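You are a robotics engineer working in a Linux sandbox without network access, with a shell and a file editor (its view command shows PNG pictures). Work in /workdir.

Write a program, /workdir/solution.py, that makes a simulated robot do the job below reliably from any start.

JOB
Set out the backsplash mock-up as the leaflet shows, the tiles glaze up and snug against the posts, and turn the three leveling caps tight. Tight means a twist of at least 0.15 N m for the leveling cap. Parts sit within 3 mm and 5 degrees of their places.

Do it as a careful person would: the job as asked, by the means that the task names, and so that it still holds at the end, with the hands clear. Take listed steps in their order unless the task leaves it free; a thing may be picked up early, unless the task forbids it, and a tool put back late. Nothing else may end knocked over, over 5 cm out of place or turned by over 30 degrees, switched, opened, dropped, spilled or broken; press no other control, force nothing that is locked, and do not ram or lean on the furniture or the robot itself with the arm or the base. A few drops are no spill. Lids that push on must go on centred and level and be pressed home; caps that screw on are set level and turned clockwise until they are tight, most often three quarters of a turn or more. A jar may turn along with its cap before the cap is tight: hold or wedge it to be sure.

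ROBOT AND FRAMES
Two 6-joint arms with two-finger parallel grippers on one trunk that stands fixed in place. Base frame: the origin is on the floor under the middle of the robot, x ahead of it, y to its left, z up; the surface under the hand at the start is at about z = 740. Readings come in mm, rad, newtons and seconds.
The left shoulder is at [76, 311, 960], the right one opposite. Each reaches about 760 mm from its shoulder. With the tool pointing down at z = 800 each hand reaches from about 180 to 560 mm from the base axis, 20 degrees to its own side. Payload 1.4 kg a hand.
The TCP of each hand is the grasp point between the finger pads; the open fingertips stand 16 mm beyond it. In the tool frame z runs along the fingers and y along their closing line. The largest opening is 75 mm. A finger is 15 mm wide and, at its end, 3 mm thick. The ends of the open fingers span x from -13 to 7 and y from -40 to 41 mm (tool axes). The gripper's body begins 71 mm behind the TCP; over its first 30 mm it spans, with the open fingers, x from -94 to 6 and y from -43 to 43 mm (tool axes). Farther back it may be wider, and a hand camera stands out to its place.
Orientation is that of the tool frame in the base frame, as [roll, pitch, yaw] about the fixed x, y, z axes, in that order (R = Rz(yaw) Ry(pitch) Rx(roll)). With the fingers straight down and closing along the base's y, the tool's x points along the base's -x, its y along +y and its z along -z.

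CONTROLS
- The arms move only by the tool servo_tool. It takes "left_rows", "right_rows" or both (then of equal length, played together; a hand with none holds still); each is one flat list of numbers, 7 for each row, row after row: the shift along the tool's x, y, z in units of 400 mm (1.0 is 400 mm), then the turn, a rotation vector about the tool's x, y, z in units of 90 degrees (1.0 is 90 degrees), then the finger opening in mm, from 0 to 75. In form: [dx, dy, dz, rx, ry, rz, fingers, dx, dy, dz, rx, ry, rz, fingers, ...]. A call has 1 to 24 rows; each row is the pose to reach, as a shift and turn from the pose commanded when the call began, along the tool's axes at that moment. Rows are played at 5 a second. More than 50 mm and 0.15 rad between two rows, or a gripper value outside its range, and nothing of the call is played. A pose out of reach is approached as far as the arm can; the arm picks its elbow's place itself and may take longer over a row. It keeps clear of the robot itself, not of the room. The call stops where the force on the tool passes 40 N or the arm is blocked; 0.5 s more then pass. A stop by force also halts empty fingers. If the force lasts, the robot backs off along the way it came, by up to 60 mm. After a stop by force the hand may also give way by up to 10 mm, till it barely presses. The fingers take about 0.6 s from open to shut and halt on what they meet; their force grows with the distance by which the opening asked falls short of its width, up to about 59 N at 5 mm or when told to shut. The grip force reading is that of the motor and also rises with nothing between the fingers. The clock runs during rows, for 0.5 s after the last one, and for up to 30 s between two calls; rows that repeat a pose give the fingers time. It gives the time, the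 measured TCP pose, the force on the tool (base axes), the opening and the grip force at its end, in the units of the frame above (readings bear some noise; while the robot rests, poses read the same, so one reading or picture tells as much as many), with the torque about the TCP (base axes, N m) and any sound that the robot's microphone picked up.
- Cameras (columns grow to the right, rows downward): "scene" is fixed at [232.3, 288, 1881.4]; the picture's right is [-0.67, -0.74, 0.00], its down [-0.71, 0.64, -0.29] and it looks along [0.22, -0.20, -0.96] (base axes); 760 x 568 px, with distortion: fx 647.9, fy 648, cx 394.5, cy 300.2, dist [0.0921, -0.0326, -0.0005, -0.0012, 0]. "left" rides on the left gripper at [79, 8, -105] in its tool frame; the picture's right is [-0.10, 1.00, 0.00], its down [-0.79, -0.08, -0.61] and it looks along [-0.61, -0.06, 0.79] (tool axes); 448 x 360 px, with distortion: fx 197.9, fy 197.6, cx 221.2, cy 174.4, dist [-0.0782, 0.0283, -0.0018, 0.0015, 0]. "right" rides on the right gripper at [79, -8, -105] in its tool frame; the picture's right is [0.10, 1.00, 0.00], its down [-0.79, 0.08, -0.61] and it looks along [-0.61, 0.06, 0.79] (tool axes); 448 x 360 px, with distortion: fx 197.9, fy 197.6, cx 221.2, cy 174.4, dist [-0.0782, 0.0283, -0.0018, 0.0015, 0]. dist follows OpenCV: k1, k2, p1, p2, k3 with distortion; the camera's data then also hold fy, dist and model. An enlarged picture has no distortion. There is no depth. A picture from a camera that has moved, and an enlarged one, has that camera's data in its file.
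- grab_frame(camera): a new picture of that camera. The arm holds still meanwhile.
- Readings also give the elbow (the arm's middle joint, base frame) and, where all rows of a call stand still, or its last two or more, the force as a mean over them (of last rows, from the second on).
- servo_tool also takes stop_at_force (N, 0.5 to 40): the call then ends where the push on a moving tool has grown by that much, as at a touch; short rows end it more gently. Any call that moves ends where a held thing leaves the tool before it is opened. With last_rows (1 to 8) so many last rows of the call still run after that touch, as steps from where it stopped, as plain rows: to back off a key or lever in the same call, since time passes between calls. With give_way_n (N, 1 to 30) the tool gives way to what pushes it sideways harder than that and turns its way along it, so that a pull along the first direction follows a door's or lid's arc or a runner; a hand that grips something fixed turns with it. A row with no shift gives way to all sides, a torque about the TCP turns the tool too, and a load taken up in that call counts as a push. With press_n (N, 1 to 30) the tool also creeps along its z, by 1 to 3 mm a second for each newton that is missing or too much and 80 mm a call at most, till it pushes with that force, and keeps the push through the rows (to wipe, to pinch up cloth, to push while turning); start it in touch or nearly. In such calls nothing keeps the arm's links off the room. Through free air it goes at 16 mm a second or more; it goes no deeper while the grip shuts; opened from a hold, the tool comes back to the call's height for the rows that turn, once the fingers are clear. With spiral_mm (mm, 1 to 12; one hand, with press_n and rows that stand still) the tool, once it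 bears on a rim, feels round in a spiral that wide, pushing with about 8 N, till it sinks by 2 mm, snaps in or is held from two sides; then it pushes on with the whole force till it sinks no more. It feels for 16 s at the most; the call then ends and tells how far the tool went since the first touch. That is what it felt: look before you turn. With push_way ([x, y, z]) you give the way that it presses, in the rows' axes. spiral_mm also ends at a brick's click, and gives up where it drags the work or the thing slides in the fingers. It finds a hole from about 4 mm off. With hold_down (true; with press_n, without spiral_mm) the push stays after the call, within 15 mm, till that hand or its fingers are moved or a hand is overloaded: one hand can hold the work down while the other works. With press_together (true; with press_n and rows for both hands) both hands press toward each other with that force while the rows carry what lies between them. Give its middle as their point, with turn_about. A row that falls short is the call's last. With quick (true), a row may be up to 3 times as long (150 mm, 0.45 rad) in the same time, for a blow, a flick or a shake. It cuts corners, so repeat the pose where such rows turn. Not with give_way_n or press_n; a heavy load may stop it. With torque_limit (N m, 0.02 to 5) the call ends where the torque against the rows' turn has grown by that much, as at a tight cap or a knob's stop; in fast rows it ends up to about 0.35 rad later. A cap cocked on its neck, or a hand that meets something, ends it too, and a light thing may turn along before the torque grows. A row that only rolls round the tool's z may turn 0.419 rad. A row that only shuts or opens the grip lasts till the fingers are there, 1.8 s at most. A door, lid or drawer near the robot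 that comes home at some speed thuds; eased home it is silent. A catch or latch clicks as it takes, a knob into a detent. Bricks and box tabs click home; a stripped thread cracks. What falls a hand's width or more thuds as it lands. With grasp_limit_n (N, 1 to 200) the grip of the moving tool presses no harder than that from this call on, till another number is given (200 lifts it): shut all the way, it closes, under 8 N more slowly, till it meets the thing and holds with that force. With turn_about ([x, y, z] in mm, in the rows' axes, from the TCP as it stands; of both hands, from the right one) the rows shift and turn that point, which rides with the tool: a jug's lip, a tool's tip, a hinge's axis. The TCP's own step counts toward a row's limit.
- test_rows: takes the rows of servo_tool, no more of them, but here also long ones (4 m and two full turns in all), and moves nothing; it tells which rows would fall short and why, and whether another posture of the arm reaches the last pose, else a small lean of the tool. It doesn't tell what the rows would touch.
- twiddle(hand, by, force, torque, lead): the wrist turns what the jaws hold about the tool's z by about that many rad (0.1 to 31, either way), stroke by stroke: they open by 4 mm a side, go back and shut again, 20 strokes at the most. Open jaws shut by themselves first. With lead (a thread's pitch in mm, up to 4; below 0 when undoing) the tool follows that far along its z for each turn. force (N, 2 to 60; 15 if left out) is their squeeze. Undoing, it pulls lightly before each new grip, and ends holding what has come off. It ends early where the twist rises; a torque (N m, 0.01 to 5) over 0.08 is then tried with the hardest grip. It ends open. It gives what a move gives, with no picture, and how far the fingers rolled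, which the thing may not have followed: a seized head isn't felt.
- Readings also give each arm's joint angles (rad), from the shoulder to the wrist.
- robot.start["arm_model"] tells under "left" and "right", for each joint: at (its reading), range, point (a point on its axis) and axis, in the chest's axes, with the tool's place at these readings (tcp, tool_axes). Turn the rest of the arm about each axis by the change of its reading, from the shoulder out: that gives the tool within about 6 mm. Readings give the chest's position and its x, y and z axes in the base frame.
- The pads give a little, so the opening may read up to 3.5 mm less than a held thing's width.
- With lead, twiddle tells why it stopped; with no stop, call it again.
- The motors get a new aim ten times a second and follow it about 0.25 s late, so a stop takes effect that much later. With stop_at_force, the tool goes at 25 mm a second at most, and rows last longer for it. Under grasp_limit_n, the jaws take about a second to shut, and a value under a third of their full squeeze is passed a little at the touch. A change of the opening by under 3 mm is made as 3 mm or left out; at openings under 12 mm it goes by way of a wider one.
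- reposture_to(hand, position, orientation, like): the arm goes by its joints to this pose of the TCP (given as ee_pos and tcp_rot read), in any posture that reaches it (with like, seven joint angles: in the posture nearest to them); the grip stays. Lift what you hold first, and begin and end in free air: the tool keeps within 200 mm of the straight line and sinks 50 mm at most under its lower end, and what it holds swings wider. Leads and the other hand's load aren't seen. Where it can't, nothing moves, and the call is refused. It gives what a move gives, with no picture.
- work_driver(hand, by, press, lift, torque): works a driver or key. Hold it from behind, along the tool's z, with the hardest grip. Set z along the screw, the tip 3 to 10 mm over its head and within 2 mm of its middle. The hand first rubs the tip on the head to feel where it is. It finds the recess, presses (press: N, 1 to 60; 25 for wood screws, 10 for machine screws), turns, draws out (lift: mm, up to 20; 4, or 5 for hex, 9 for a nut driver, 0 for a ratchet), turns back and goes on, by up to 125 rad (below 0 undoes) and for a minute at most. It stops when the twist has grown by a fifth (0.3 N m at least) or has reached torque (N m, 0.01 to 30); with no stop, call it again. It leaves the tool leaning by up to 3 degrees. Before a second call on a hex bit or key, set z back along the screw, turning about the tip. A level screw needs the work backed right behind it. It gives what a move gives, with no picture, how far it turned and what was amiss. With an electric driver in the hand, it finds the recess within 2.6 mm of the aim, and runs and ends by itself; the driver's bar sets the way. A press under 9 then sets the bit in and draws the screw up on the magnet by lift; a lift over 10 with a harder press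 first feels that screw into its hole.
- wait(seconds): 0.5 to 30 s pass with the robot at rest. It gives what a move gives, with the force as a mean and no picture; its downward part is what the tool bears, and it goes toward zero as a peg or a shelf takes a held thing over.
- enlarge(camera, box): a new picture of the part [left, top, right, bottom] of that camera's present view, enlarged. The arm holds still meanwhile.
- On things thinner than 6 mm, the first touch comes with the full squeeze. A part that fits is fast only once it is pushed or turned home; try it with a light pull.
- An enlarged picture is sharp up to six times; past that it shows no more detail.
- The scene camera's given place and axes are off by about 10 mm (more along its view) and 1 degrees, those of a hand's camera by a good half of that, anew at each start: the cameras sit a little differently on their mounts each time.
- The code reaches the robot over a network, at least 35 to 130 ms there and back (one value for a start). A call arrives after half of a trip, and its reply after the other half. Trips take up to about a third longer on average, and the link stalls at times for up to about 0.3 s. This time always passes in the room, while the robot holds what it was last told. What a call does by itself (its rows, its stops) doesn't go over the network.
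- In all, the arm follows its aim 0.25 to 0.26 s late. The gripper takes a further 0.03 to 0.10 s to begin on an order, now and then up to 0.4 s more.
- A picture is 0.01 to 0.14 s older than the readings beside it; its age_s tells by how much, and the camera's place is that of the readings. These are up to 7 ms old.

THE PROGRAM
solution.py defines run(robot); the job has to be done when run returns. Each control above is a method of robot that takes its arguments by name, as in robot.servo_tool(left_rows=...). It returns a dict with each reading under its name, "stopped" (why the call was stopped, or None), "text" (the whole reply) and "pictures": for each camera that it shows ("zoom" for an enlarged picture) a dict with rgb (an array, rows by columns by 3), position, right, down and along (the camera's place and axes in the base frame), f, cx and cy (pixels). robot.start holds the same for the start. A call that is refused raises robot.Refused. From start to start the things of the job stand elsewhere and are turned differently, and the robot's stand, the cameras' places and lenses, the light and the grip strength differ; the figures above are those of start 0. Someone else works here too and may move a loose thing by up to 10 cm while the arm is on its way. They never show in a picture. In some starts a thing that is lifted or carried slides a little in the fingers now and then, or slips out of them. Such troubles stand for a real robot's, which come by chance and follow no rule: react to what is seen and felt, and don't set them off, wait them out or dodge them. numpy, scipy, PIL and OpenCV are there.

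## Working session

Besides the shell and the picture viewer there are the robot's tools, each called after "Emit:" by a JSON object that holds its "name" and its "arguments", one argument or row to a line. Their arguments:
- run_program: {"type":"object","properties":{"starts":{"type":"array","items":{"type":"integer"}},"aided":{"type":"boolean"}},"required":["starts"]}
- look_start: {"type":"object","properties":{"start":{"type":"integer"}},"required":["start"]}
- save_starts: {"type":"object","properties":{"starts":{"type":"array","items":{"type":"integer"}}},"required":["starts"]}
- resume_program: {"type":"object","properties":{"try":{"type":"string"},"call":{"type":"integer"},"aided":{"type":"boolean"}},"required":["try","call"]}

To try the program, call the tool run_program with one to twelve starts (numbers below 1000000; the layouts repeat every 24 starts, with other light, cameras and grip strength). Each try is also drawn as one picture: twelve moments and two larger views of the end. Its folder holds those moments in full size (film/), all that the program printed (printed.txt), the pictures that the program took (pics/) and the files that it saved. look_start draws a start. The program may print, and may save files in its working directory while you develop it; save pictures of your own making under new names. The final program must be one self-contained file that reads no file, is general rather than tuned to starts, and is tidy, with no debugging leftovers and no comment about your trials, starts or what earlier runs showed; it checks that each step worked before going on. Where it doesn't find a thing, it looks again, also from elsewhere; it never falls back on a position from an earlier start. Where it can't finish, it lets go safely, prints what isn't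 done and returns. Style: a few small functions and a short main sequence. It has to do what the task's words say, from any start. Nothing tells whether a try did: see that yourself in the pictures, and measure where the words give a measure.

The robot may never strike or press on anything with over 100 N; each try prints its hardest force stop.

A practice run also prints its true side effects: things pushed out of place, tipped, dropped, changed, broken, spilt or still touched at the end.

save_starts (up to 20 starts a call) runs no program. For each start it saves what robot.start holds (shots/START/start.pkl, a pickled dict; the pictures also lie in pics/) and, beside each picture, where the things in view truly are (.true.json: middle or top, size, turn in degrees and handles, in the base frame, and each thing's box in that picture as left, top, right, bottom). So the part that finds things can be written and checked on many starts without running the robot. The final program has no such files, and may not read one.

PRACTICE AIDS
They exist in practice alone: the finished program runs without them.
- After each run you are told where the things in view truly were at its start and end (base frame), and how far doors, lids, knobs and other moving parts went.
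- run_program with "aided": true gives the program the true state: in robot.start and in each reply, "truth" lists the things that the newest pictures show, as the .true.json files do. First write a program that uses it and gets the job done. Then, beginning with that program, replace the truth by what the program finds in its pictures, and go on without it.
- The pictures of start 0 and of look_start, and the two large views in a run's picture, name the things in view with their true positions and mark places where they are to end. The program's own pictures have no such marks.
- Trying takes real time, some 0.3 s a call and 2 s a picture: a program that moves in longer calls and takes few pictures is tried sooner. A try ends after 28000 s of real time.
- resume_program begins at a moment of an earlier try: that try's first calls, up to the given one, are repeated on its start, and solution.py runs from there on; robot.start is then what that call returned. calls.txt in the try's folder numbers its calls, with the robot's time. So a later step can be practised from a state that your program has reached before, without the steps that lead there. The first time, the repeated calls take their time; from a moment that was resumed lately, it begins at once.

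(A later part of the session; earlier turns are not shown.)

```bash
cd /workdir/dev; cat src/10_geo.py src/20_shapes.py src/30_arm.py
```

```text
"""Sets out the backsplash mock-up: two rows of tiles, spacers, edge trim and three leveling caps.

Lengths are in mm, poses are 4x4 matrices.  The hand cameras find the parts by colour and measure
them by fitting their edges.  Every such fit also refines a model of each arm's errors, so that
moves can be planned in the true frame of the table.
"""
from collections import namedtuple

import cv2
import numpy as np
from numpy.linalg import inv, norm
from scipy.ndimage import gaussian_filter1d, maximum_filter1d, minimum_filter
from scipy.spatial import ConvexHull
from scipy.spatial.transform import Rotation

DEG = np.pi / 180
X, Y, Z = 0, 1, 2
UP = np.array([0.0, 0.0, 1.0])


class Trouble(Exception):
    """A step did not work out."""


# ---------------------------------------------------------------- poses (all work on stacks)

def shift(x=0.0, y=0.0, z=0.0):
    place = np.stack(np.broadcast_arrays(x, y, z), -1)
    pose = np.tile(np.eye(4), place.shape[:-1] + (1, 1))
    pose[..., :3, 3] = place
    return pose


def turn(axis, angle):
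    i, j = (axis + 1) % 3, (axis + 2) % 3
    pose = np.tile(np.eye(4), np.shape(angle) + (1, 1))
    pose[..., i, i] = pose[..., j, j] = np.cos(angle)
    pose[..., j, i], pose[..., i, j] = np.sin(angle), -np.sin(angle)
    return pose


def to_pose(step):
    """The pose of a shift and a rotation vector."""
    step = np.array(step, float)
    pose = shift(step[..., 0], step[..., 1], step[..., 2])
    pose[..., :3, :3] = Rotation.from_rotvec(step[..., 3:].reshape(-1, 3)).as_matrix().reshape(pose[..., :3, :3].shape)
    return pose


def to_step(pose):
    spin = Rotation.from_matrix(pose[..., :3, :3].reshape(-1, 3, 3)).as_rotvec()
    return np.concatenate([pose[..., :3, 3], spin.reshape(pose.shape[:-2] + (3,))], -1)


def carry(pose, points):
    """Points given in the frame `pose`, in the outer frame."""
    return np.asarray(points, float) @ np.swapaxes(pose[..., :3, :3], -1, -2) + pose[..., None, :3, 3]


def yaw_of(pose):
    return np.arctan2(pose[..., 1, 0], pose[..., 0, 0])


def flat(pose, z):
    """The level pose at height z that is nearest to `pose`."""
    return shift(pose[..., 0, 3], pose[..., 1, 3], z) @ turn(Z, yaw_of(pose))


def straight(start, end):
    """Poses along the straight way from start to end."""
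    step = to_step(inv(start) @ end)
    count = int(norm(step[:3]) / 10 + norm(step[3:]) / 0.1) + 2
    return start @ to_pose(np.arange(1, count + 1)[:, None] / count * step)


def grid(*axes):
    return [values.ravel() for values in np.meshgrid(*axes, indexing='ij')]


DOWN = turn(Y, np.pi)


# ---------------------------------------------------------------- shapes

class Solid:
    """A convex body with its faces and edges."""

    def __init__(self, corners):
        self.corners = np.array(corners, float)
        hull = ConvexHull(self.corners)
        self.faces = np.unique(hull.equations.round(6), axis=0)
        edges = []
        for i, (triangle, neighbours) in enumerate(zip(hull.simplices, hull.neighbors)):
            for k, j in enumerate(neighbours):
                normals = hull.equations[[i, j], :3]
                if i < j and normals[0] @ normals[1] < 0.9999:
                    edges.append(np.vstack([self.corners[np.delete(triangle, k)], normals]))
        self.edges = np.array(edges)

    def depth(self, points):
        """How far inside the points lie; negative outside."""
        return -(points @ self.faces[:, :3].T + self.faces[:, 3]).max(-1)

    def hides(self, points, eye, margin):
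        """Whether the solid, grown by the margin, is in the way from each point to the eye."""
        start = points @ self.faces[:, :3].T + self.faces[:, 3] - margin
        rate = (eye - points) @ self.faces[:, :3].T + 1e-9
        cross = -start / rate
        return np.where(rate < 0, cross, 0).max(1).clip(0) < np.where(rate > 0, cross, 1).min(1)


def box(x, y, z):
    return Solid(np.transpose(grid(x, y, z)))


def lathe(rings, x=0.0, y=0.0, sides=16):
    """A round body from (radius, height) pairs."""
    angles = np.arange(sides) * 2 * np.pi / sides
    return Solid([(x + r * np.cos(a), y + r * np.sin(a), z) for r, z in rings for a in angles])


TABLE, BOARD_TOP, TILE_THICK = 740.0, 764.0, 10.0
POSTS, PINS, PIN_Y = (-104.0, 0.0, 104.0), (-165.0, 165.0), -60.0
POST_HEIGHT, PIN_HEIGHT, BLADE = 34.0, 10.0, 8.3

# The board's origin is the middle of its top; that of a part is the middle of its underside.
SHAPES = {
    'board': [box((-185, 185), (-80, 80), (-24, 0))]
    + [box((x - 11, x + 11), (-1.8, 1.8), (0, 9)) for x in POSTS]
    + [box((x - 1.8, x + 1.8), (1.8, 12), (0, 9)) for x in POSTS]
    + [lathe([(3.8, 12), (3.8, 32), (2.5, POST_HEIGHT)], x, sides=12) for x in POSTS]
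    + [lathe([(3, 0), (3, 8.5), (1.8, PIN_HEIGHT)], x, PIN_Y, sides=12) for x in PINS],
    'teal tile': [box((-50, 50), (-25, 25), (0, TILE_THICK))],
    'cream tile': [box((-50, 50), (-25, 25), (0, TILE_THICK))],
    'half tile': [box((-24, 24), (-25, 25), (0, TILE_THICK))],
    'trim': [box((-174, 174), (-7, 7), (0, 11))],
    'spacer': [box((-8.7, 8.7), (-1.3, 1.3), (0, BLADE)), box((-9.8, 9.8), (-9.8, 9.8), (BLADE, 10.5)),
               box((-8.2, 8.2), (-5.6, 5.6), (10.5, 24.6))],
    'cap': [lathe([(18.2, 0), (18.2, 2.8), (13.5, 11)], sides=24),
            lathe([(14.2, 11), (13.8, 24), (12.9, 32.5), (11.7, 35)], sides=24)],
    'block': [box((-50, 50), (-23, 23), (0, 20)), box((-12, 12), (-45, 45), (0, 7))],
}
NARROWEST = {'teal tile': 40, 'cream tile': 40, 'half tile': 38, 'trim': 7, 'spacer': 6, 'cap': 16}
WEIGHTS = {'teal tile': 1.1, 'cream tile': 1.1, 'half tile': 0.53, 'trim': 0.6, 'spacer': 0.0, 'cap': 0.1}
PRINTED_LINES = np.array([[(-172, 0, 0), (172, 0, 0)], [(-172, 52, 0), (172, 52, 0)],
                          [(-154, -46, 0), (-154, 66, 0)], [(154, -46, 0), (154, 66, 0)]], float)

# A finger's cross-sections: tool z, tool x of the back edge, thickness.  Its front edge is at x = 7.
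FINGER = np.array([(16, -5, 2.5), (-11, -33, 7.0), (-40, -64, 16.0), (-58, -105, 23.0), (-70, -105, 23.0)])
FRONT, TIP = 7.0, 16.0
FINGER_EDGES = np.array([(x, y, z) for z, back, thick in np.linspace(FINGER[0], FINGER[1], 28)
                         for x in (back, FRONT) for y in (-thick, thick)])
HAND_BODY = [box((-96, 7), (-48, 48), (-92, -66)), box((-95, -15), (-30, 30), (-150, -92))]
CAMERA_BODY = box((70, 103), (-22, 22), (-138, -105))
HAND_CORNERS = np.vstack([solid.corners for solid in HAND_BODY + [CAMERA_BODY]])


def finger_solids(opening):
    return [Solid([(x, side * (opening / 2 + y), z) for z, back, thick in FINGER[i:i + 2]
                   for x in (back, FRONT) for y in (0, thick)])
            for side in (-1, 1) for i in range(len(FINGER) - 1)]


def hand_points(opening):
    """Points on the outside of the hand, in the tool frame."""
    points = [solid.corners + 4 * np.sign(solid.corners - solid.corners.mean(0)) for solid in HAND_BODY + [CAMERA_BODY]]
    points += [(corners[:, None] + corners[None]).reshape(-1, 3) / 2 for corners in points]
    for z in (16, 12, 7, 1, -6, -14, -24, -34, -46, -58):
        back, thick = (np.interp(-z, -FINGER[:, 0], column) for column in FINGER[:, 1:].T)
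        across = np.linspace(back, FRONT, int((FRONT - back) / (6 if z > -20 else 14)) + 2)
        sides = np.outer((-1, 1), opening / 2 + np.array([0, thick])).ravel()
        points.append(np.transpose(grid(across, sides, [z])))
    return np.unique(np.vstack(points), axis=0)


class Thing:
    """A thing on the table, where it was last seen."""

    def __init__(self, kind, pose, solids=None):
        self.kind, self.pose, self.solids = kind, pose, solids or SHAPES[kind]
        self.corners = np.vstack([solid.corners for solid in self.solids])
        self.slot, self.measured = None, False

    @property
    def place(self):
        return self.pose[:3, 3]

    @property
    def points(self):
        """Its corners, and more points along its length."""
        shares = np.linspace(-1, 1, int(self.corners[:, 0].max() / 10) + 1)[1:-1]
        return np.vstack([self.corners] + [self.corners * (share, 1, 1) for share in shares])


class Relief:
    """The height of the table and of the things on it, millimetre by millimetre."""

    ORIGIN, SIZE = np.array([100, -800]), np.array([800, 1600])

    def __init__(self, things):
        heights = np.full(self.SIZE[::-1], TABLE, np.float32)
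        for corners in sorted((carry(thing.pose, solid.corners) for thing in things for solid in thing.solids),
                              key=lambda corners: corners[:, 2].max()):
            hull = cv2.convexHull(np.int32((corners[:, :2] - self.ORIGIN).round()))
            cv2.fillConvexPoly(heights, hull, float(corners[:, 2].max()))
        self.grown = {0: heights}

    def clearance(self, points, margin):
        """How far each set of points lies above all that is within the margin of it, sideways."""
        if margin not in self.grown:
            shape = cv2.MORPH_ELLIPSE if margin < 12 else cv2.MORPH_RECT
            self.grown[margin] = cv2.dilate(self.grown[0], cv2.getStructuringElement(shape, (2 * margin + 1,) * 2))
        cells = np.clip(points[..., :2] - self.ORIGIN + 0.5, 0, self.SIZE - 1).astype(int)
        return (points[..., 2] - self.grown[margin][cells[..., 1], cells[..., 0]]).min(-1)


# ---------------------------------------------------------------- the arms

LINKS = [shift(), shift(x=20), shift(z=264), shift(245, 0, 60), shift(x=74), shift()]
AXES = (Z, Y, Y, Y, Z, X)
FLANGE = shift(166.2, 0, -44) @ turn(Y, 90 * DEG)
LOWEST = np.array([-2.4, -0.5, -1.15, -1.49, -1.49, -2.01])
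HIGHEST = np.array([2.4, 1.9, 1.35, 1.49, 1.49, 2.01])
STIFF_ELBOW = -0.7
FRICTION = np.array([0.27, 0.47, 0.58, 0.47, 0.48, 0.48]) * DEG
FRICTION_PER_LOAD = np.array([0, 0.052, 0, 0, 0, 0]) * DEG
PAYLOAD_SHARE = np.array([0, 0.2, 0.2, 1, 1, 1])
NIMBLENESS = np.array([0, 0, 0, 0.6, 2, 2]) * DEG
PLAY = 0.125 * DEG
STIFFNESS = np.array([80, 80, 80, 10, 10, 10])
MASSES = [(1, 1.0, (0, 0, 132)), (2, 1.0, (122, 0, 30)), (3, 0.5, (74, 0, 0)), (5, 1.0, (56, 0, -4))]

# An arm's errors: joint offsets, sag per N m, backlash, the stand's pose and the camera's mount.
OFFSET, SAG, BACKLASH, STAND, MOUNT = (slice(i, i + 6) for i in range(0, 30, 6))
USUAL_ERRORS = np.concatenate([np.zeros(6), np.array([0, 0.05, 0.1, 0.5, 0.5, 0.3]) * DEG,
                               np.array([0.15, 0.03, 0, 0, 0.1, 0.055]) * DEG, np.zeros(12)])
ERROR_SPREAD = np.concatenate([np.array([2, 1, 1, 3, 2, 3]) * DEG, np.array([1e-3, 0.1, 0.15, 0.4, 0.4, 0.3]) * DEG,
                               np.array([0.06, 0.03, 0.03, 0.04, 0.06, 0.05]) * DEG,
                               [3, 3, 3, DEG, DEG, 0.01 * DEG], [7, 7, 7, 0.7 * DEG, 0.7 * DEG, 0.7 * DEG]])


def link_poses(q):
    poses = [np.eye(4)]
    for i, (link, axis) in enumerate(zip(LINKS, AXES)):
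        poses.append(poses[-1] @ link @ turn(axis, q[..., i]))
    return poses[1:]


def gravity_torques(q):
    links = link_poses(q)
    torques = np.zeros(q.shape)
    for link, mass, centre in MASSES:
        for i in range(link + 1):
            lever = carry(links[link], [centre])[..., 0, :] - links[i][..., :3, 3]
            torques[..., i] += (np.cross(lever, (0, 0, -9.81e-3 * mass)) * links[i][..., :3, AXES[i]]).sum(-1)
    return torques


def jacobian(q, point=(0, 0, 12)):
    """For each joint, how fast a point of the tool frame shifts and the tool turns."""
    links = np.array(link_poses(q))
    axes = links[range(6), :3, AXES]
    return np.hstack([np.cross(axes, carry(links[-1] @ FLANGE, [point]) - links[:, :3, 3]), axes])


def count_rows(path):
    """How many rows the steps between joint positions take at full pace."""
    poses = link_poses(path)[-1] @ FLANGE
    steps = to_step(inv(poses[:-1]) @ poses[1:])
    return np.maximum(norm(steps[:, :3], axis=1) / 30, norm(steps[:, 3:], axis=1) / 0.095)


def senses(sense, path):
    """Where each joint stands within its backlash, from -1 to 1, after each step of a path."""
    found = []
    for step in np.diff(path, axis=0):
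        sense = np.clip(sense + step / PLAY, -1, 1)
        found.append(sense)
    return np.array(found)


def joints_for(pose):
    """Inverse kinematics in the arm's own frame; a pose out of reach gives a straight elbow."""
    wrist = pose @ inv(FLANGE)
    swing = np.arctan2(wrist[..., 1, 3], wrist[..., 0, 3])
    wrist = turn(Z, -swing) @ wrist
    pitch = np.arctan2(-wrist[..., 2, 0], wrist[..., 0, 0])
    out, up = wrist[..., 0, 3] - 20 - 74 * np.cos(pitch), wrist[..., 2, 3] + 74 * np.sin(pitch)
    upper, fore = 264, np.hypot(245, 60)
    bend = np.arccos(np.clip((out ** 2 + up ** 2 - upper ** 2 - fore ** 2) / (2 * upper * fore), -1, 1))
    shoulder = np.arctan2(out, up) - np.arctan2(fore * np.sin(bend), upper + fore * np.cos(bend))
    elbow = bend - np.arctan2(245, 60)
    return np.stack([swing, shoulder, elbow, pitch - shoulder - elbow, np.arcsin(wrist[..., 1, 0].clip(-1, 1)),
                     np.arctan2(-wrist[..., 1, 2], wrist[..., 1, 1])], -1)


def slack(q):
    """How far the joints are from their limits."""
    return np.minimum(q - LOWEST, HIGHEST - q).min(-1)


def body_gap(tools):
    """How far the hand stays from the robot's own stand."""
    points = carry(tools, HAND_CORNERS)
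    return np.max([points[..., 0] - 175, np.abs(points[..., 1]) - 540, points[..., 2] - 1020], 0).min(-1)


class Arm:
    """One arm: its readings, the model of its errors, and its moves."""

    def __init__(self, robot, side):
        self.robot, self.side = robot, side
        self.outward = 1 if side == 'left' else -1
        self.base = shift(60, 300 * self.outward, 960)
        self.lens = turn(Z, 5.6 * DEG * self.outward) @ shift(79.6, 0, -105) @ turn(Z, 90 * DEG) @ turn(X, -37.75 * DEG)
        self.parked = np.array([0.9 * self.outward, -0.2, 0.23, 1.3, 0, 0])
        self.errors = USUAL_ERRORS.copy()
        self.sense = np.zeros(6)
        self.opening = 75.0
        self.held = self.grasp = self.q = None
        self.read(robot.start)
        self.aim = self.q

    def read(self, reply):
        pose = shift(*reply[self.side + '_ee_pos'])
        pose[:3, :3] = Rotation.from_euler('xyz', reply[self.side + '_tcp_rot']).as_matrix()
        q = joints_for(inv(self.base) @ pose)
        self.q, self.sense = q, senses(self.sense, [q if self.q is None else self.q, q])[0]
        self.width = reply[self.side + '_width']
        self.reply = reply

    def true_pose(self, q, sense=0.0, errors=None):
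        """Where the tool really is when the joints read q and last moved in the given sense."""
        errors = self.errors if errors is None else errors
        bent = q + errors[..., OFFSET] + errors[..., SAG] * gravity_torques(q) - errors[..., BACKLASH] * sense
        return self.base @ to_pose(errors[..., STAND]) @ link_poses(bent)[-1] @ FLANGE

    @property
    def pose(self):
        return self.true_pose(self.q, self.sense)

    @property
    def is_parked(self):
        return np.abs(self.q - self.parked).max() < 0.1

    @property
    def camera(self):
        """The camera's true pose in the tool frame."""
        return self.lens @ to_pose(self.errors[MOUNT])

    def joints(self, pose):
        """The readings, backlash aside, at which the tool is truly at `pose`."""
        bent = joints_for(inv(self.base @ to_pose(self.errors[STAND])) @ pose)
        return bent - self.errors[OFFSET] - self.errors[SAG] * gravity_torques(bent)

    def play(self, aims, opening=None, **options):
        """Sends joint aims as rows; tells whether they were played to the end."""
        self.opening = self.opening if opening is None else opening
        aims = np.clip(aims, LOWEST - 0.03, HIGHEST + 0.03)
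        for first in range(0, len(aims), 24):
            poses = link_poses(np.vstack([self.aim, aims[first:first + 24]]))[-1] @ FLANGE
            steps = to_step(inv(poses[0]) @ poses[1:]) / np.repeat([400, np.pi / 2], 3)
            rows = np.column_stack([steps, np.full(len(steps), self.opening)])
            self.read(self.robot.servo_tool(**{self.side + '_rows': rows.ravel().tolist()}, **options))
            done = not self.reply['stopped'] and 'out of reach' not in self.reply['text']
            self.aim = aims[first:first + 24][-1] if done else self.q
            self.check_hold()
            if not done:
                return False
        return True

    def check_hold(self):
        thing = self.held
        if thing and (self.width < NARROWEST[thing.kind] or 'left the tool' in str(self.reply['stopped'])):
            thing.pose, thing.slot, thing.measured, self.held = flat(self.pose @ self.grasp, TABLE), None, False, None
            raise Trouble('the %s is not in the fingers' % thing.kind)

    def lead(self, q, heading=0, force=(0, 0, 0)):
        """How far the aims must be ahead of the joints to move them, bear the load and exert a force."""
        torques = jacobian(q)[:, :len(force)] @ force
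        if self.held:
            torques += PAYLOAD_SHARE * jacobian(q, self.grasp[:3, 3])[:, Z] * WEIGHTS[self.held.kind]
        return heading * (FRICTION + FRICTION_PER_LOAD * np.abs(gravity_torques(q))) + torques / 1000 / STIFFNESS

    def follow(self, path, opening=None, pace=1.0, force=(0, 0, 0), relax=True, **options):
        """Moves through joint positions; tells whether nothing stopped it."""
        sense, backlash = self.sense, self.errors[BACKLASH]
        path = np.vstack([self.q - backlash * sense, path])
        rows = count_rows(path) / pace * (1 + 8 * np.maximum(STIFF_ELBOW - path[1:, 2], 0) * min(pace, 1))
        time = np.append(0, np.cumsum(rows + 1e-9))
        ticks = np.linspace(0, time[-1], int(time[-1]) + 2)
        path = np.column_stack([np.interp(ticks, time, joint) for joint in path.T])
        headings = senses(0, 1.5 * path)
        path += backlash * np.vstack([sense, senses(sense, 2 * path)])
        aims = [q + self.lead(q, heading, force) for q, heading in zip(path[1:], headings)]
        run_up = np.linspace(self.aim, aims[0], int(count_rows(np.array([self.aim, aims[0]]))[0] / max(pace * 1.3, 0.45)) + 2)
        aims = [*run_up[1:-1], *aims, aims[-1], aims[-1]] + [path[-1] + self.lead(path[-1], 0, force)] * relax
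        done = self.play(np.array(aims), opening, **options)
        if path[:, 2].min() < STIFF_ELBOW - 0.15:
            self.read(self.robot.wait(seconds=1.2))
        if done:
            self.sense = senses(sense, path + np.linspace(0, self.q - path[-1], len(path)))[-1]
        return done

    def glide(self, *poses, pace=0.3, **options):
        """Moves the tool along straight lines through the poses."""
        starts = (self.pose,) + poses
        return self.follow(np.vstack([self.joints(straight(*ends)) for ends in zip(starts, poses)]), pace=pace, **options)

    def settle_at(self, pose):
        """Glides down to a pose in free air; if it comes to rest too far off, it rises and allows for that."""
        aim = pose
        for leeway in (1, 1.3, 1.6, 2):
            self.glide(aim)
            miss = (self.pose - pose)[:3, 3]
            if np.all(np.abs(miss) < leeway * np.array([3.5, 3.5, 1.8])):
                return
            aim = shift(*-0.7 * miss.clip(-6, (6, 6, 3))) @ aim
            self.glide(shift(z=16) @ aim)
        raise Trouble('the %s hand does not come to rest where it should' % self.side)

    def steer(self, pose, within, frame=np.eye(4)):
        """Aims a dip at a pose, within x, y and degrees in a level frame, by short pushes of the wrist joints."""
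        extra = np.zeros((2, 6))
        rest = np.clip(self.aim, *(self.q + self.lead(self.q, side) for side in (-0.5, 0.5)))
        for _ in range(10):
            rates = jacobian(self.q, (0, 0, 0))
            weights = np.zeros((3, 6))
            weights[:2, :3] = frame[:3, :2].T @ (np.eye(3) - np.outer(rates[1, :3] / rates[1, Z], UP))
            weights[2, 5] = 1 / DEG
            weights /= np.array(within)[:, None]
            miss = weights @ np.append((pose - self.pose)[:3, 3], to_step(pose @ inv(self.pose))[3:])
            if np.abs(miss).max() < 1:
                return
            rates = weights @ rates.T * NIMBLENESS
            need = NIMBLENESS * np.linalg.solve(rates.T @ rates + np.eye(6), rates.T @ miss)
            need /= max(1, np.abs(need).max() / (2.5 * DEG))
            need[np.abs(need) < min(0.08 * DEG, 0.5 * np.abs(need).max())] = 0
            heading, goal = np.sign(need), self.q + need
            side = (np.int32(heading > 0), range(6))
            rest = np.where(heading, goal + self.lead(goal), rest)
            push = rest + self.lead(goal, heading) - self.lead(goal) + heading * extra[side]
            self.play(np.array([push, push, rest]))
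            extra[side] += np.clip(0.8 * heading * (goal - self.q), -0.2 * DEG, 0.25 * DEG)

    def dip(self, depth):
        """Lowers the tool by the shoulder alone, which keeps it best on its course."""
        change = np.eye(6)[1] * depth / -jacobian(self.q)[1, Z]
        aims = np.linspace(self.aim, self.aim + change, int(depth / 2) + 2)
        aims[:, 1] += (self.q + self.lead(self.q, 1) - self.aim)[1]
        self.play(np.vstack([aims, aims[-1]]))

    def grip(self, opening, **options):
        self.play(self.aim[None], opening, **options)
```

```bash
cd /workdir/dev; cat src/40_vision.py src/42_map.py src/44_calib.py
```

```text
# ---------------------------------------------------------------- pictures and edge fitting

PICTURE = np.array([448, 360])


class View:
    """A picture from a hand camera, enlarged round a point if one is given."""

    def __init__(self, arm, point=None, zoom=1.0):
        self.arm, self.q, self.sense, self.width = arm, arm.q, arm.sense, arm.width
        half = PICTURE / zoom / 2
        middle = half
        if point is not None:
            x, y, z = carry(inv(self.pose), [point])[0]
            camera = arm.robot.start['pictures'][arm.side]
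            middle = np.array([camera['cx'], camera['cy']]) + camera['f'] * np.array([x, y]) / max(z, 1)
        middle = np.clip(middle, half, PICTURE - half)
        crop = np.append(middle - half, middle + half).round().astype(int).tolist()
        picture = arm.robot.enlarge(camera=arm.side, box=crop)['pictures']['zoom']
        self.rgb = picture['rgb'].astype(np.float32)
        self.f, self.centre = picture['f'], np.array([picture['cx'], picture['cy']])

    @property
    def tool(self):
        return self.arm.true_pose(self.q, self.sense)

    @property
    def pose(self):
        return self.tool @ self.arm.camera

    def pixels(self, points):
        """Where points given in the camera's frame show."""
        return self.centre + self.f * points[..., :2] / np.maximum(points[..., 2:], 1)

    def shows(self, points, others=(), margin=2.0, hidden_by=1.0):
        """Which points given in the camera's frame are in the picture with nothing in front."""
        pixels = self.pixels(points)
        seen = np.all((pixels > 3) & (pixels < PICTURE - 4), 1) & (points[:, 2] > 20)
        starts = points * (1 - 4 / norm(points, axis=1, keepdims=True))
        screens = [(self.arm.camera, finger_solids(self.width) + HAND_BODY, margin)]
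        screens += [(inv(thing.pose) @ self.pose, thing.solids, hidden_by) for thing in others]
        for camera, solids, grown in screens:
            for solid in solids:
                seen[seen] = ~solid.hides(carry(camera, starts[seen]), camera[:3, 3], grown)
        return seen


def sample_lines(ends, spacing):
    """Points along lines, the direction at each, and the number of its line."""
    way = ends[:, 1] - ends[:, 0]
    counts = np.ceil(norm(way, axis=1) / spacing).astype(int)
    line = np.repeat(np.arange(len(ends)), counts)
    share = np.concatenate([(np.arange(count) + 0.5) / count for count in counts])
    return ends[line, 0] + share[:, None] * way[line], way[line] / norm(way[line], axis=1, keepdims=True), line


def outline(solids, eye, spacing):
    """Points on the silhouette of solids, with directions that have the inside on their left."""
    found = []
    for solid in solids:
        facing = ((eye - solid.edges[:, :1]) * solid.edges[:, 2:]).sum(2) > 0
        rim = solid.edges[facing[:, 0] != facing[:, 1]]
        points, ways, _ = sample_lines(rim[:, :2], spacing)
        ways *= np.sign((np.cross(ways, points - eye) * (solid.corners.mean(0) - points)).sum(1))[:, None]
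        free = np.ones(len(points), bool)
        for other in solids:
            if other is not solid:
                free &= ~other.hides(2 * points - eye, eye, 0.2)
        found.append(np.hstack([points, ways])[free])
    return np.hsplit(np.vstack(found), 2)


def trace_edges(view, image, points, ways, radius, thin):
    """Looks across each expected edge, or thin dark line, for the real one."""
    pixels = view.pixels(points)
    along = view.pixels(points + 0.2 * ways) - pixels
    along /= norm(along, axis=1, keepdims=True) + 1e-9
    inward = np.column_stack([along[:, 1], -along[:, 0]])
    step = max(0.25, radius / 16)
    offsets = np.arange(-radius - 12 * step, radius + 12.5 * step, step)
    profile = 0
    for aside in (-1.5, 0, 1.5):
        spots = ((pixels + aside * along)[:, None] + offsets[:, None] * inward[:, None]).astype(np.float32)
        profile = profile + cv2.remap(image, spots, None, cv2.INTER_CUBIC, borderMode=cv2.BORDER_REPLICATE) / 3
    response = np.where(thin[:, None], 40 * gaussian_filter1d(profile, 3.5, order=2), 10 * gaussian_filter1d(profile, 3.5, order=1))
    peak = (response * np.exp(-0.5 * (offsets / radius) ** 2))[:, 12:-12].argmax(1) + 12
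    rows = np.arange(len(peak))
    for _ in range(3):
        peak += np.sign(response[rows, peak + 1] - response[rows, peak - 1]).astype(int) * (
            np.maximum(response[rows, peak + 1], response[rows, peak - 1]) > response[rows, peak])
    before, strength, after = (response[rows, peak + k] for k in (-1, 0, 1))
    bend = np.minimum(before - 2 * strength + after, -1e-9)
    found = offsets[peak] + step * np.clip((before - after) / (2 * bend), -1, 1)
    return pixels + found[:, None] * inward, inward, strength


def pixel_rates(view, points, normals, pivot):
    """How fast points move along image normals when they shift and turn with `pivot`."""
    pull = np.column_stack([normals, -(normals * points[:, :2]).sum(1) / points[:, 2]]) * view.f / points[:, 2:]
    return np.hstack([pull @ pivot[:3, :3], np.cross(points - pivot[:3, 3], pull) @ pivot[:3, :3]])


FOCUS = shift(z=130)


def sight_edges(view, kind, seen, offset, others, radius, scale):
    """Points on the outline of a shape that sits at `offset` in the frame `seen`, and where the picture has them."""
    power, tint, solids = LOOKS[kind]
    points, ways = outline(solids, inv(seen @ offset)[:3, 3], max(0.7, 3.5 / scale))
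    thin = np.zeros(len(points), bool)
    if kind == 'board' and radius < 7 * scale:
        marks = sample_lines(PRINTED_LINES, 3.5 / scale)
        points, ways = np.vstack([points, marks[0]]), np.vstack([ways, marks[1]])
        thin = np.append(thin, np.ones(len(marks[0]), bool))
    points, ways = carry(offset, points), ways @ offset[:3, :3].T
    keep = view.shows(carry(seen, points), others, 2.0 + 0.3 * radius / scale, 3.0 if kind == 'board' else 0.3)
    if keep.sum() < 12:
        return None
    points, ways, thin = points[keep], ways[keep], thin[keep]
    image = (((view.rgb + 10) / 120) ** power - 1) @ np.float32(tint) / power
    goals, normals, strength = trace_edges(view, image, carry(seen, points), ways @ seen[:3, :3].T, radius, thin)
    trust = np.clip(strength / np.where(thin, 0.04, 0.12), 0, 1) ** 2 * np.where(thin | (kind != 'board'), 1, 0.3)
    return points, ways, thin, goals, normals, strength, trust


class Fit:
    """The pose in which a shape's outline matches a picture best.

    `spread` tells how far the guess may be off, as shifts and turns in the frame `pivot`.
    `landmarks` are things that are fixed to the shape.
    """

    def __init__(self, view, kind, guess, spread, pivot=None, others=(), search=6.0, landmarks=()):
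        self.view = view
        camera = view.pose
        pivot = inv(camera) @ (flat(guess, guess[2, 3]) if pivot is None else pivot)
        lever = inv(pivot) @ inv(camera) @ guess
        step, self.seen, self.score = np.zeros(6), pivot @ lever, 0.0
        scale = view.f / max(abs(self.seen[2, 3] if kind != 'board' else norm(inv(self.seen)[2, 3]) * 1.2), 60)
        finest = max(1.5, 0.7 * scale)
        for radius in [r for r in search * scale * 0.6 ** np.arange(8) if r > finest] + [finest, finest]:
            sights = [sight_edges(view, part.kind, self.seen, inv(guess) @ part.pose, others, radius, scale)
                      for part in [Thing(kind, guess), *landmarks]]
            if not sights[0]:
                return
            points, ways, thin, goals, normals, strength, trust = map(np.concatenate, zip(*filter(None, sights)))
            for k in range(6):
                placed = carry(self.seen, points)
                miss = ((goals - view.pixels(placed)) * normals).sum(1)
                sigma = max(0.3 * finest, 0.5 * radius * 0.75 ** k)
                weight = trust / (1 + (miss / sigma) ** 2 / 2) ** 2 / sigma ** 2 / 4
                rates = pixel_rates(view, placed, normals, pivot @ shift(*step[:3]))
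                stiffness = np.diag(1 / np.square(spread))
                step += np.linalg.solve(rates.T * weight @ rates + stiffness, rates.T @ (weight * miss) - stiffness @ step)
                self.seen = pivot @ to_pose(step) @ lever
        rates = pixel_rates(view, placed, normals, FOCUS)
        self.information = rates.T * weight @ rates
        self.hits = (np.abs(miss) < finest) & (strength > np.where(thin, 0.015, 0.05))
        side = np.round(np.arctan2(ways[:, 1], ways[:, 0]) / (90 * DEG)) % 4 + 4 * thin
        side[len(sights[0][0]):] = -1
        merit = self.hits * (1 - 0.3 * np.abs(miss) / finest)
        self.score = float(np.mean([merit[side == k].mean() for k in range(8) if (side == k).sum() > 4] or 0))
        self.points = points

    @property
    def pose(self):
        return self.view.pose @ self.seen


def best_fit(view, kind, guesses, *args, enough=0.88, **options):
    """Tries the guesses in turn until one gives a clear match."""
    fits = []
    for guess in guesses:
        fits.append(Fit(view, kind, guess, *args, **options))
        if fits[-1].score > enough:
            break
    return max(fits, key=lambda fit: fit.score)


def around(pose, pitch, rings):
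    """Guesses on a level grid round a pose, the nearest first."""
    x, y = grid(*[pitch * np.arange(-rings, rings + 1)] * 2)
    order = np.argsort(np.hypot(x, y))
    return shift(x[order], y[order]) @ pose


def face(x, y, z):
    return box((-x, x), (-y, y), (z - 0.05, z))


# How each thing stands out: a power and a mix of red, green and blue that is high inside, and its outline.
LOOKS = {
    'board': (2.0, (0, 0.25, 0.5), [face(184.7, 79.7, 0)]),
    'teal tile': (1.5, (-0.7, 0.7, 0.7), [face(49.8, 24.8, 9.9)]),
    'cream tile': (3.0, (0.25, 0.25, 0), [face(49.8, 24.8, 9.9)]),
    'half tile': (3.0, (0.25, 0.25, 0), [face(23.8, 24.8, 9.9)]),
    'trim': (3.0, (0, 0.25, 0.25), [face(173.9, 6.87, 11)]),
    'spacer': (1.0, (0, 1, -1), SHAPES['spacer']),
    'cap': (1.0, (1, -1, 0), SHAPES['cap']),
}


# ---------------------------------------------------------------- a map of the table

CELL = 2.0
MAP = np.stack(np.meshgrid(np.arange(150, 850, CELL), np.arange(-780, 780, CELL), 11, indexing='ij'), -1)[:, :, 0]
TABLE_COLOUR = np.array([0.24, 0.21, 4.38])


def colours(view):
    """Redness, yellowness and brightness against the brown of the table, and where the hand leaves them in view."""
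    red, green, blue = np.log(view.rgb + 8).transpose(2, 0, 1)
    image = np.dstack([red - green, green - blue, green])
    brown = np.all(np.abs(image - TABLE_COLOUR) < (0.1, 0.11, 0.55), 2)
    image -= np.median(image[brown], 0) if brown.mean() > 0.05 else TABLE_COLOUR
    rows, columns = grid(np.arange(1.5, PICTURE[1], 4), np.arange(1.5, PICTURE[0], 4))
    rays = np.column_stack([(np.column_stack([columns, rows]) - view.centre) / view.f, np.ones(len(rows))])
    free = cv2.resize(np.uint8(view.shows(400 * rays, margin=6)).reshape(PICTURE[::-1] // 4), red.shape[::-1])
    return np.dstack([image * free[..., None], free]).astype(np.float32)


def mosaic(views, floor):
    """The colours of what lies on a level, from above, blended so that near and steep views count most."""
    total = np.zeros(MAP.shape[:2] + (4,))
    for view in views:
        camera = view.pose
        points = carry(inv(camera), MAP + floor * UP)
        steepness = (camera[2, 3] - floor) / norm(points, axis=2)
        weight = steepness ** 8 * (points[..., 2] > 30) * (steepness > 0.4)
        total += weight[..., None] * cv2.remap(colours(view), view.pixels(points).astype(np.float32), None, cv2.INTER_LINEAR)
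    return (total[..., :3] / np.where(total[..., 3:] > 0, total[..., 3:], np.nan)).transpose(2, 0, 1)


def patches(mask, finest):
    """The outlines, in the table's frame, of the patches of a mask that are at least so many cells wide."""
    mask = cv2.morphologyEx(np.uint8(mask), cv2.MORPH_OPEN, np.ones((finest, finest)))
    contours = cv2.findContours(mask, cv2.RETR_EXTERNAL, cv2.CHAIN_APPROX_NONE)[0]
    return [np.float32(MAP[contour[:, 0, 1], contour[:, 0, 0], :2]) for contour in contours]


def prism(outline, low, high):
    corners = cv2.approxPolyDP(cv2.convexHull(outline), 5, True)[:, 0]
    return Solid([(x, y, z) for x, y in corners for z in (low, high)])


def spot_things(views, floor, known=()):
    """The things on a level whose colour and size show in the views, apart from the known ones."""
    red, yellow, bright = mosaic(views, floor)
    pale = (red + yellow < -0.22) & (red > -0.3)
    found = []
    for kind, mask, lengths, widths in (
            ('board', pale & (bright > 0.2), (310, 430), (125, 210)),
            ('teal tile', (red < -0.3) & (yellow < -0.1), (82, 125), (38, 72)),
            ('cream tile', pale & (bright > 0.66), (84, 116), (38, 64)),
            ('half tile', pale & (bright > 0.66), (39, 62), (37, 60)),
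            ('trim', (red + yellow < -0.25) & (bright > 0.66), (310, 375), (6, 28)),
            ('spacer', (yellow - red > 0.3) & (yellow > 0.1) & (bright > 0.2), (14, 55), (11, 40)),
            ('cap', (red > 0.12) & (red + yellow > 0.25), (28, 85), (24, 55)),
            ('block', (yellow - red > 0.08) & (red > -0.16) & (yellow < 0.22) & (bright > 0.35), (60, 120), (28, 70))):
        mask = cv2.morphologyEx(np.uint8(mask), cv2.MORPH_CLOSE, np.ones((5, 5) if kind == 'block' else (1, 1)))
        for tile in known:
            if 'tile' in tile.kind and tile.slot and kind not in ('spacer', 'cap'):
                cells = (carry(tile.pose, tile.corners) - MAP[0, 0])[:, 1::-1] / CELL
                cv2.fillConvexPoly(mask, cv2.convexHull(np.int32(cells.round())), 0)
        for patch in patches(mask, 21 if kind == 'board' else 3):
            middle, size, angle = cv2.minAreaRect(patch)
            pose = shift(*middle, BOARD_TOP if kind == 'board' else floor) @ turn(Z, (angle + 90 * (size[1] > size[0])) * DEG)
            sized = lengths[0] < max(size) + CELL < lengths[1] and widths[0] < min(size) + CELL < widths[1]
            if (sized and cv2.contourArea(patch) > 0.55 * size[0] * size[1]
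                    and all(norm(thing.place[:2] - middle) > 24 for thing in known if thing.kind == kind)
                    and all(thing.solids[0].depth(pose[:3, 3] + 9 * UP) < 0 for thing in known if thing.kind == 'leaflet')):
                found.append(Thing(kind, pose))
    return found


def read_map(views):
    """The table top, and the things on it."""
    red, yellow, bright = mosaic(views, TABLE)
    brown = (np.abs(red) < 0.11) & (np.abs(yellow) < 0.16) & (bright < 0.4)
    top = prism(max(patches(brown, 15), key=cv2.contourArea), 0, 2000)
    leaflets = [Thing('leaflet', np.eye(4), [prism(patch, TABLE, TABLE + 300)])
                for patch in patches((red + yellow < -0.2) | (red + yellow > 0.25), 11)
                if patch[:, 0].max() > 800 and patch[:, 0].min() > 600 and np.ptp(patch[:, 1]) > 150]
    return top, leaflets + [thing for thing in spot_things(views, TABLE, leaflets) if top.depth(thing.place) > 10]

# ---------------------------------------------------------------- calibration

def misfits(arm, fits, board, changes):
    """The weighted misfit of an arm's sightings of the board, for each change of its errors and of the board's place."""
    q, sense, seen, information = (np.array(column) for column in zip(*[
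        (fit.view.q, fit.view.sense, fit.seen, fit.information) for fit in fits]))
    doubt = inv(information + 1e-4 * np.eye(6)) + np.diag(np.square([0.4, 0.4, 0.4, 0.003, 0.003, 0.003]))
    errors = arm.errors + changes[:, None, :-3]
    boards = board @ shift(changes[:, -3], changes[:, -2]) @ turn(Z, changes[:, -1])
    cameras = arm.true_pose(q, sense, errors) @ arm.lens @ to_pose(errors[..., MOUNT])
    off = to_step(inv(cameras @ FOCUS) @ boards[:, None] @ inv(seen) @ FOCUS)
    return np.einsum('nji,pnj->npi', np.linalg.cholesky(inv(doubt)), off)


def calibrate(arms, fits, board):
    """Improves the errors of both arms and the pose of the board so that all sightings agree."""
    count = len(USUAL_ERRORS)
    changes = np.vstack([np.zeros(count + 3), 1e-5 * np.eye(count + 3)])
    stiffness = np.concatenate([ERROR_SPREAD, ERROR_SPREAD, np.full(3, 100)]) ** -2.0
    for _ in range(3):
        normal = np.diag(stiffness)
        push = stiffness * np.concatenate([USUAL_ERRORS - arm.errors for arm in arms] + [np.zeros(3)])
        for number, arm in enumerate(arms):
            own = [fit for fit in fits if fit.view.arm is arm]
            free = np.append(np.arange(count) + number * count, 2 * count + np.arange(3))
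            for miss, *changed in misfits(arm, own, board.pose, changes) if own else []:
                rates = (np.array(changed) - miss) / 1e-5
                weight = 1 / (1 + miss @ miss / 25)
                normal[np.ix_(free, free)] += weight * rates @ rates.T
                push[free] -= weight * rates @ miss
        change = np.linalg.solve(normal, push)
        for number, arm in enumerate(arms):
            arm.errors = arm.errors + change[number * count:(number + 1) * count]
        board.pose = board.pose @ shift(*change[-3:-1]) @ turn(Z, change[-1])
```

```bash
cd /workdir/dev; cat src/50_bench.py
```

```text
# ---------------------------------------------------------------- the bench

SWEET_RAY = np.array([0, -0.34, 0.94])
GOOD = 0.78
VIEWPOINTS = [(0, 0), (10, 50), (10, -50)]

# Views of the board for the calibration: lean, roll, spin, distance, and a shift along the board.
CALIBRATION_VIEWS = [(5, 0, 0, 260, 0), (35, 0, 0, 230, 50), (-10, 0, 0, 190, -50), (30, 0, 60, 220, 0),
                     (0, 0, 95, 190, 50), (10, -25, 80, 200, -50), (15, -25, 0, 210, 0), (15, 25, 0, 210, 50),
                     (10, 25, -80, 200, -50), (0, 0, -95, 190, 0), (30, 0, -60, 220, 50)]


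def outer_points(arm):
    """Points of the hand and of what it holds, in the tool frame."""
    return np.vstack([hand_points(arm.opening)] + ([carry(arm.grasp, arm.held.points)] if arm.held else []))


class Bench:
    """The arms and what is known of the table."""

    def __init__(self, robot):
        self.arms = [Arm(robot, 'left'), Arm(robot, 'right')]
        self.top, self.board, self.things, self.surveys = None, None, [], 0
        self.done, self.lost_on_board = [], set()

    def all_but(self, *things):
        return [thing for thing in self.things if thing not in things]

    def part_in(self, slot):
        return next((thing for thing in self.things if thing.slot is slot), None)

    def on_board(self, thing, margin=0):
        return np.all(np.abs(carry(inv(self.board.pose), [thing.place])[0, :2]) < (185 + margin, 80 + margin))

    def headroom(self, points):
        """How far each set of points lies above the height at which it can pass over everything."""
        floor = np.full(points.shape[:-1], TABLE + (48 if self.board else 85))
        if self.board:
            over = np.all(np.abs(carry(inv(self.board.pose), points)[..., :2]) < (225, 120), -1)
            floor[over] = BOARD_TOP + (58 if any(thing.slot for thing in self.things if thing.kind == 'cap') else 48)
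        return (points[..., 2] - floor).min(-1)

    def route(self, arm, q, spare):
        """Joint positions that rise clear of everything, swing over and come down at q."""
        points = outer_points(arm)
        poses = arm.true_pose(np.linspace(arm.q, q, 24))
        placed = carry(poses, points)
        limit = min([thing.corners[:, 0].min() - 25 for thing in self.things if thing.kind == 'leaflet'], default=700)
        over = shift(-np.maximum(placed[..., 0].max(1) - max(limit, placed[[0, -1], :, 0].max()), 0)) @ poses
        rise = maximum_filter1d(np.maximum(spare - self.headroom(carry(over, points)), 0), 5)
        over = shift(z=rise) @ over
        over = shift(maximum_filter1d(np.maximum(-body_gap(over), 0), 3)) @ over
        path = arm.joints(np.vstack([straight(poses[0], over[0]), over, straight(over[-1], poses[-1])]))
        return np.clip(path, LOWEST, HIGHEST)

    def travel(self, arm, q, opening=None):
        """Takes an arm to the joint position q, with the other one out of its way."""
        if slack(q) < -0.02:
            raise Trouble('the %s arm cannot reach there' % arm.side)
        for other in self.arms:
            if other is not arm and not other.is_parked and q is not arm.parked:
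                self.travel(other, other.parked)
        if not any(arm.follow(self.route(arm, q, spare), opening, pace) for spare, pace in ((0, 1), (15, 0.6), (40, 0.4))):
            raise Trouble('the %s arm was stopped on its way' % arm.side)

    def face(self, point, lean=0, roll=0, spin=0, distance=200, arms=None):
        """Brings a camera to look at a point, as nearly in the given way as it can; gives its arm, or None."""
        tilt, twist, farther = grid(np.arange(-40, 62, 4), (0, 40, -40, 80, -80), (0, 50))
        best = np.inf, None, None
        for arm in arms or self.arms:
            away, relief = (point - arm.base[:3, 3])[:2], Relief(self.all_but(arm.held))
            tools = (turn(Z, np.arctan2(away[1], away[0])) @ turn(Y, -(lean + tilt) * DEG)
                     @ turn(X, roll * DEG) @ turn(Z, (spin + twist) * DEG) @ DOWN)
            tools[:, :3, 3] = point - carry(tools @ arm.camera, SWEET_RAY * (distance + farther)[:, None, None])[:, 0]
            q, placed = arm.joints(tools), carry(tools, outer_points(arm))
            fine = (slack(q) > 0) & (q[:, 2] > STIFF_ELBOW) & (self.headroom(placed) > -8) & (body_gap(tools) > 8)
            cost = np.abs(tilt) + 1.5 * np.abs(twist) + farther + norm(away) / 4 + 22 * arm.is_parked
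            cost[~fine | (relief.clearance(placed, 20) < 0)] = np.inf
            best = min(best, (cost.min(), arm, q[cost.argmin()]), key=lambda choice: choice[0])
        _, arm, q = best
        if arm:
            self.travel(arm, q, None if arm.held else 75)
        return arm

    def survey(self, sideways=1):
        """Pictures of the whole table."""
        views = []
        for arm in self.arms:
            for azimuth in np.array([42, 21, 0, -21, -42]) * DEG * arm.outward:
                point = carry(flat(arm.base, TABLE) @ turn(Z, azimuth), [(440, 0, 0)])[0]
                if self.face(point, 0, 15 * arm.outward * sideways, -90 * arm.outward * sideways, 330, [arm]):
                    views.append(View(arm))
        return views

    def take_stock(self):
        """Finds the board, calibrates the arms on it, and finds the parts."""
        views = []
        for sideways in (1, -1, 0):
            views += self.survey(sideways)
            self.top, self.things = read_map(views)
            self.board = next((thing for thing in self.things if thing.kind == 'board'), None)
            if self.board:
                break
        else:
            raise Trouble('the board was not found')
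        fits = []
        for arm in self.arms[::-1]:
            for lean, roll, spin, distance, aside in CALIBRATION_VIEWS:
                along = np.clip(carry(inv(self.board.pose), [arm.base[:3, 3]])[0, 0], -60, 60) + aside
                if self.face(carry(self.board.pose, [(along, 0, 0)])[0], lean, roll, spin, distance, [arm]):
                    views.append(View(arm))
                    fit = self.find_board(views[-1], either_way=not fits)
                    if fit.score > GOOD:
                        self.board.pose = self.board.pose if fits else flat(fit.pose, BOARD_TOP)
                        fits.append(fit)
                        calibrate(self.arms, fits, self.board)
            if sum(fit.view.arm is arm for fit in fits) < 4:
                raise Trouble('the %s camera could not measure the board' % arm.side)
        self.top, things = read_map(views)
        self.things = [self.board] + [thing for thing in things if thing.kind != 'board']

    def strangers(self, views, known):
        """The parts in the views, on the table or on the board, that are not among the known ones."""
        return [thing for floor in (TABLE, BOARD_TOP) for thing in spot_things(views, floor, known)
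                if thing.kind in GRIPS and self.top.depth(thing.place) > 10
                and (self.on_board(thing) if floor > TABLE else not self.on_board(thing, 5))]

    def look_again(self):
        """Surveys the table anew, from another side, and adds the parts that are not accounted for."""
        self.surveys += 1
        self.things += self.strangers(self.survey((1, -1, 0)[self.surveys % 3]), self.things)

    def examine(self, thing):
        """Measures a thing that lies about, or near where it was, from several sides if need be; else forgets it."""
        if self.on_board(thing, 10):
            self.lost_on_board.add(thing.kind)
        for lean, spin in VIEWPOINTS + VIEWPOINTS[:1]:
            arm = self.face(thing.place, lean, 0, spin, 250 if thing.kind == 'trim' else 190)
            if arm:
                if self.measure(arm, thing, afresh=True):
                    return True
                near = [found for found in self.strangers([View(arm)], self.all_but(thing)) if found.kind == thing.kind]
                thing.pose = min(near + [thing] * (not near), key=lambda found: norm(found.place - thing.place)).pose
        self.things.remove(thing)
        return False

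    def loose(self, kind):
        """The measured parts of a kind that are not yet in place; only those on the board if some lie there."""
        for look in range(5):
            if look:
                self.look_again()
            things = [thing for thing in self.things if thing.kind == kind and not thing.slot]
            things = [thing for thing in things if self.on_board(thing)] or things
            things = [thing for thing in things if thing.measured or self.examine(thing)]
            if sum(thing.kind == kind for thing in self.things) >= sum(slot.kind == kind for slot in SLOTS):
                self.lost_on_board.discard(kind)
            if things and kind not in self.lost_on_board:
                return things
        raise Trouble('a %s cannot be found' % kind)

    def find_board(self, view, either_way=False):
        return max((best_fit(view, 'board', around(self.board.pose @ turn(Z, angle), 20, 2), [20, 20, 15, 0.06, 0.06, 0.06],
                             pivot=view.tool, search=15) for angle in (0, np.pi)[:1 + either_way]), key=lambda fit: fit.score)

    def move_board(self, pose):
        for thing in self.things:
            if thing.slot:
                thing.pose = pose @ inv(self.board.pose) @ thing.pose
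        self.board.pose = pose

    def measure_board(self, arm):
        """Updates the board, and with it all that lies on it, from a picture; tells whether that worked."""
        view, screens = View(arm), [thing for thing in self.things if thing.slot or thing is arm.held]
        landmarks = [thing for thing in screens if thing.slot in self.done and thing.slot in BETWEEN_POSTS]
        for scale, needed in ((1, GOOD - 0.08), (4, GOOD)):
            fit = Fit(view, 'board', self.board.pose, scale * np.array([2, 2, 2, 0.006, 0.006, 0.008]),
                      flat(view.tool, BOARD_TOP), screens, 4 * scale, landmarks)
            if fit.score > needed:
                self.move_board(fit.pose)
                return True
        return False

    def locate_board(self):
        """Makes sure of the board's place from a view of the whole of it, if need be after a new survey."""
        was = self.board.pose
        for lean, spin in VIEWPOINTS:
            arm = self.face(self.board.place, lean, 0, spin, 250)
            if arm and self.measure_board(arm):
                if norm((self.board.pose - was)[:2, 3]) > 12:
                    raise Trouble('the board has moved')
                return
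            for found in spot_things(self.survey(), TABLE):
                if found.kind == 'board':
                    self.move_board(found.pose @ turn(Z, np.pi * (found.pose[:3, X] @ was[:3, X] < 0)))
        raise Trouble('the board cannot be found')

    def hover(self, arm, tool, opening=None):
        """Brings the hand to a pose given in the board's frame, and measures the board from there."""
        for first in (True, False):
            self.travel(arm, arm.joints(self.board.pose @ tool), opening)
            if arm.held:
                self.measure_held(arm)
            if self.measure_board(arm) or not first:
                return
            self.locate_board()

    def close_up(self, arm, thing, margin=22):
        middle = carry(thing.pose, [thing.corners.mean(0)])[0]
        distance = norm(middle - (arm.pose @ arm.camera)[:3, 3])
        return View(arm, middle, np.clip(0.85 * distance / (norm(np.ptp(thing.corners, axis=0)) / 2 + margin), 1, 4))

    def measure(self, arm, thing, afresh=False):
        """Updates a thing that lies about from a close picture; tells whether it was there."""
        view, others = self.close_up(arm, thing), self.all_but(thing)
        if not afresh:
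            fit = Fit(view, thing.kind, thing.pose, [1.5 if thing.kind == 'trim' else 8, 8, 1.5, 0.015, 0.015, 0.1], None, others, 7)
        else:
            guesses = resting_poses(thing, BOARD_TOP if self.on_board(thing) else TABLE)
            fit = best_fit(view, thing.kind, guesses, [8, 8, 2, 0.015, 0.015, 0.25], None, others, 10, enough=2)
            if fit.score < 0.88 and self.on_board(thing, 40):
                guesses = [shift(z=6) @ guess for guess in ([*guesses, fit.pose] if thing.kind in TOPPLED else around(guesses[0], 12, 2))]
                fit = best_fit(view, thing.kind, guesses + [fit.pose], [8, 8, 10, 0.15, 0.15, 0.25], None, others, 10)
        if fit.score > GOOD:
            thing.pose, thing.measured = at_rest(fit.pose, thing), True
        return fit.score > GOOD

    def measure_held(self, arm):
        """Updates how the held thing sits in the fingers; tells whether it showed there."""
        arm.held.pose = arm.pose @ arm.grasp
        view = self.close_up(arm, arm.held)
        for scale in (1, 3):
            fit = Fit(view, arm.held.kind, arm.held.pose, scale * np.array([1.5, 1, 1.2, 0.01, 0.02, 0.01]),
                      pivot=view.tool @ shift(z=10), search=4 * scale)
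            if fit.score > GOOD or fit.score > 0.55 and fit.hits.mean() > 0.65 and arm.held.kind in TOPPLED:
                arm.held.pose, arm.grasp = fit.pose, arm.camera @ fit.seen
                return True
        return False


# How a part lies on its side, round the spot under its middle.
TOPPLED = {'spacer': shift(z=9.0) @ turn(X, 106 * DEG) @ shift(z=-12.5), 'cap': shift(z=16.2) @ turn(X, 97.5 * DEG) @ shift(z=-17.5)}


def resting_poses(thing, floor):
    """The ways in which a thing may lie that look alike on the map."""
    if thing.kind not in TOPPLED:
        return flat(thing.pose, floor) @ turn(Z, np.array([0, 90] if thing.kind == 'half tile' else [0]) * DEG)
    level = flat(thing.pose @ shift(z=thing.corners[:, Z].max() / 2), floor) @ turn(Z, np.arange(12) * 30 * DEG)
    return [*level[:6 if thing.kind == 'spacer' else 1], *(level @ TOPPLED[thing.kind])]


def at_rest(pose, thing):
    """The measured pose of a thing, made level and set on the table or the board where it nearly is so."""
    if pose[Z, Z] > np.cos(2.5 * DEG):
        pose = flat(pose, pose[Z, 3])
    low = carry(pose, thing.corners)[:, Z].min()
    return shift(z=next((floor - low for floor in (TABLE, BOARD_TOP) if -8 < low - floor < 1), 0)) @ pose
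```

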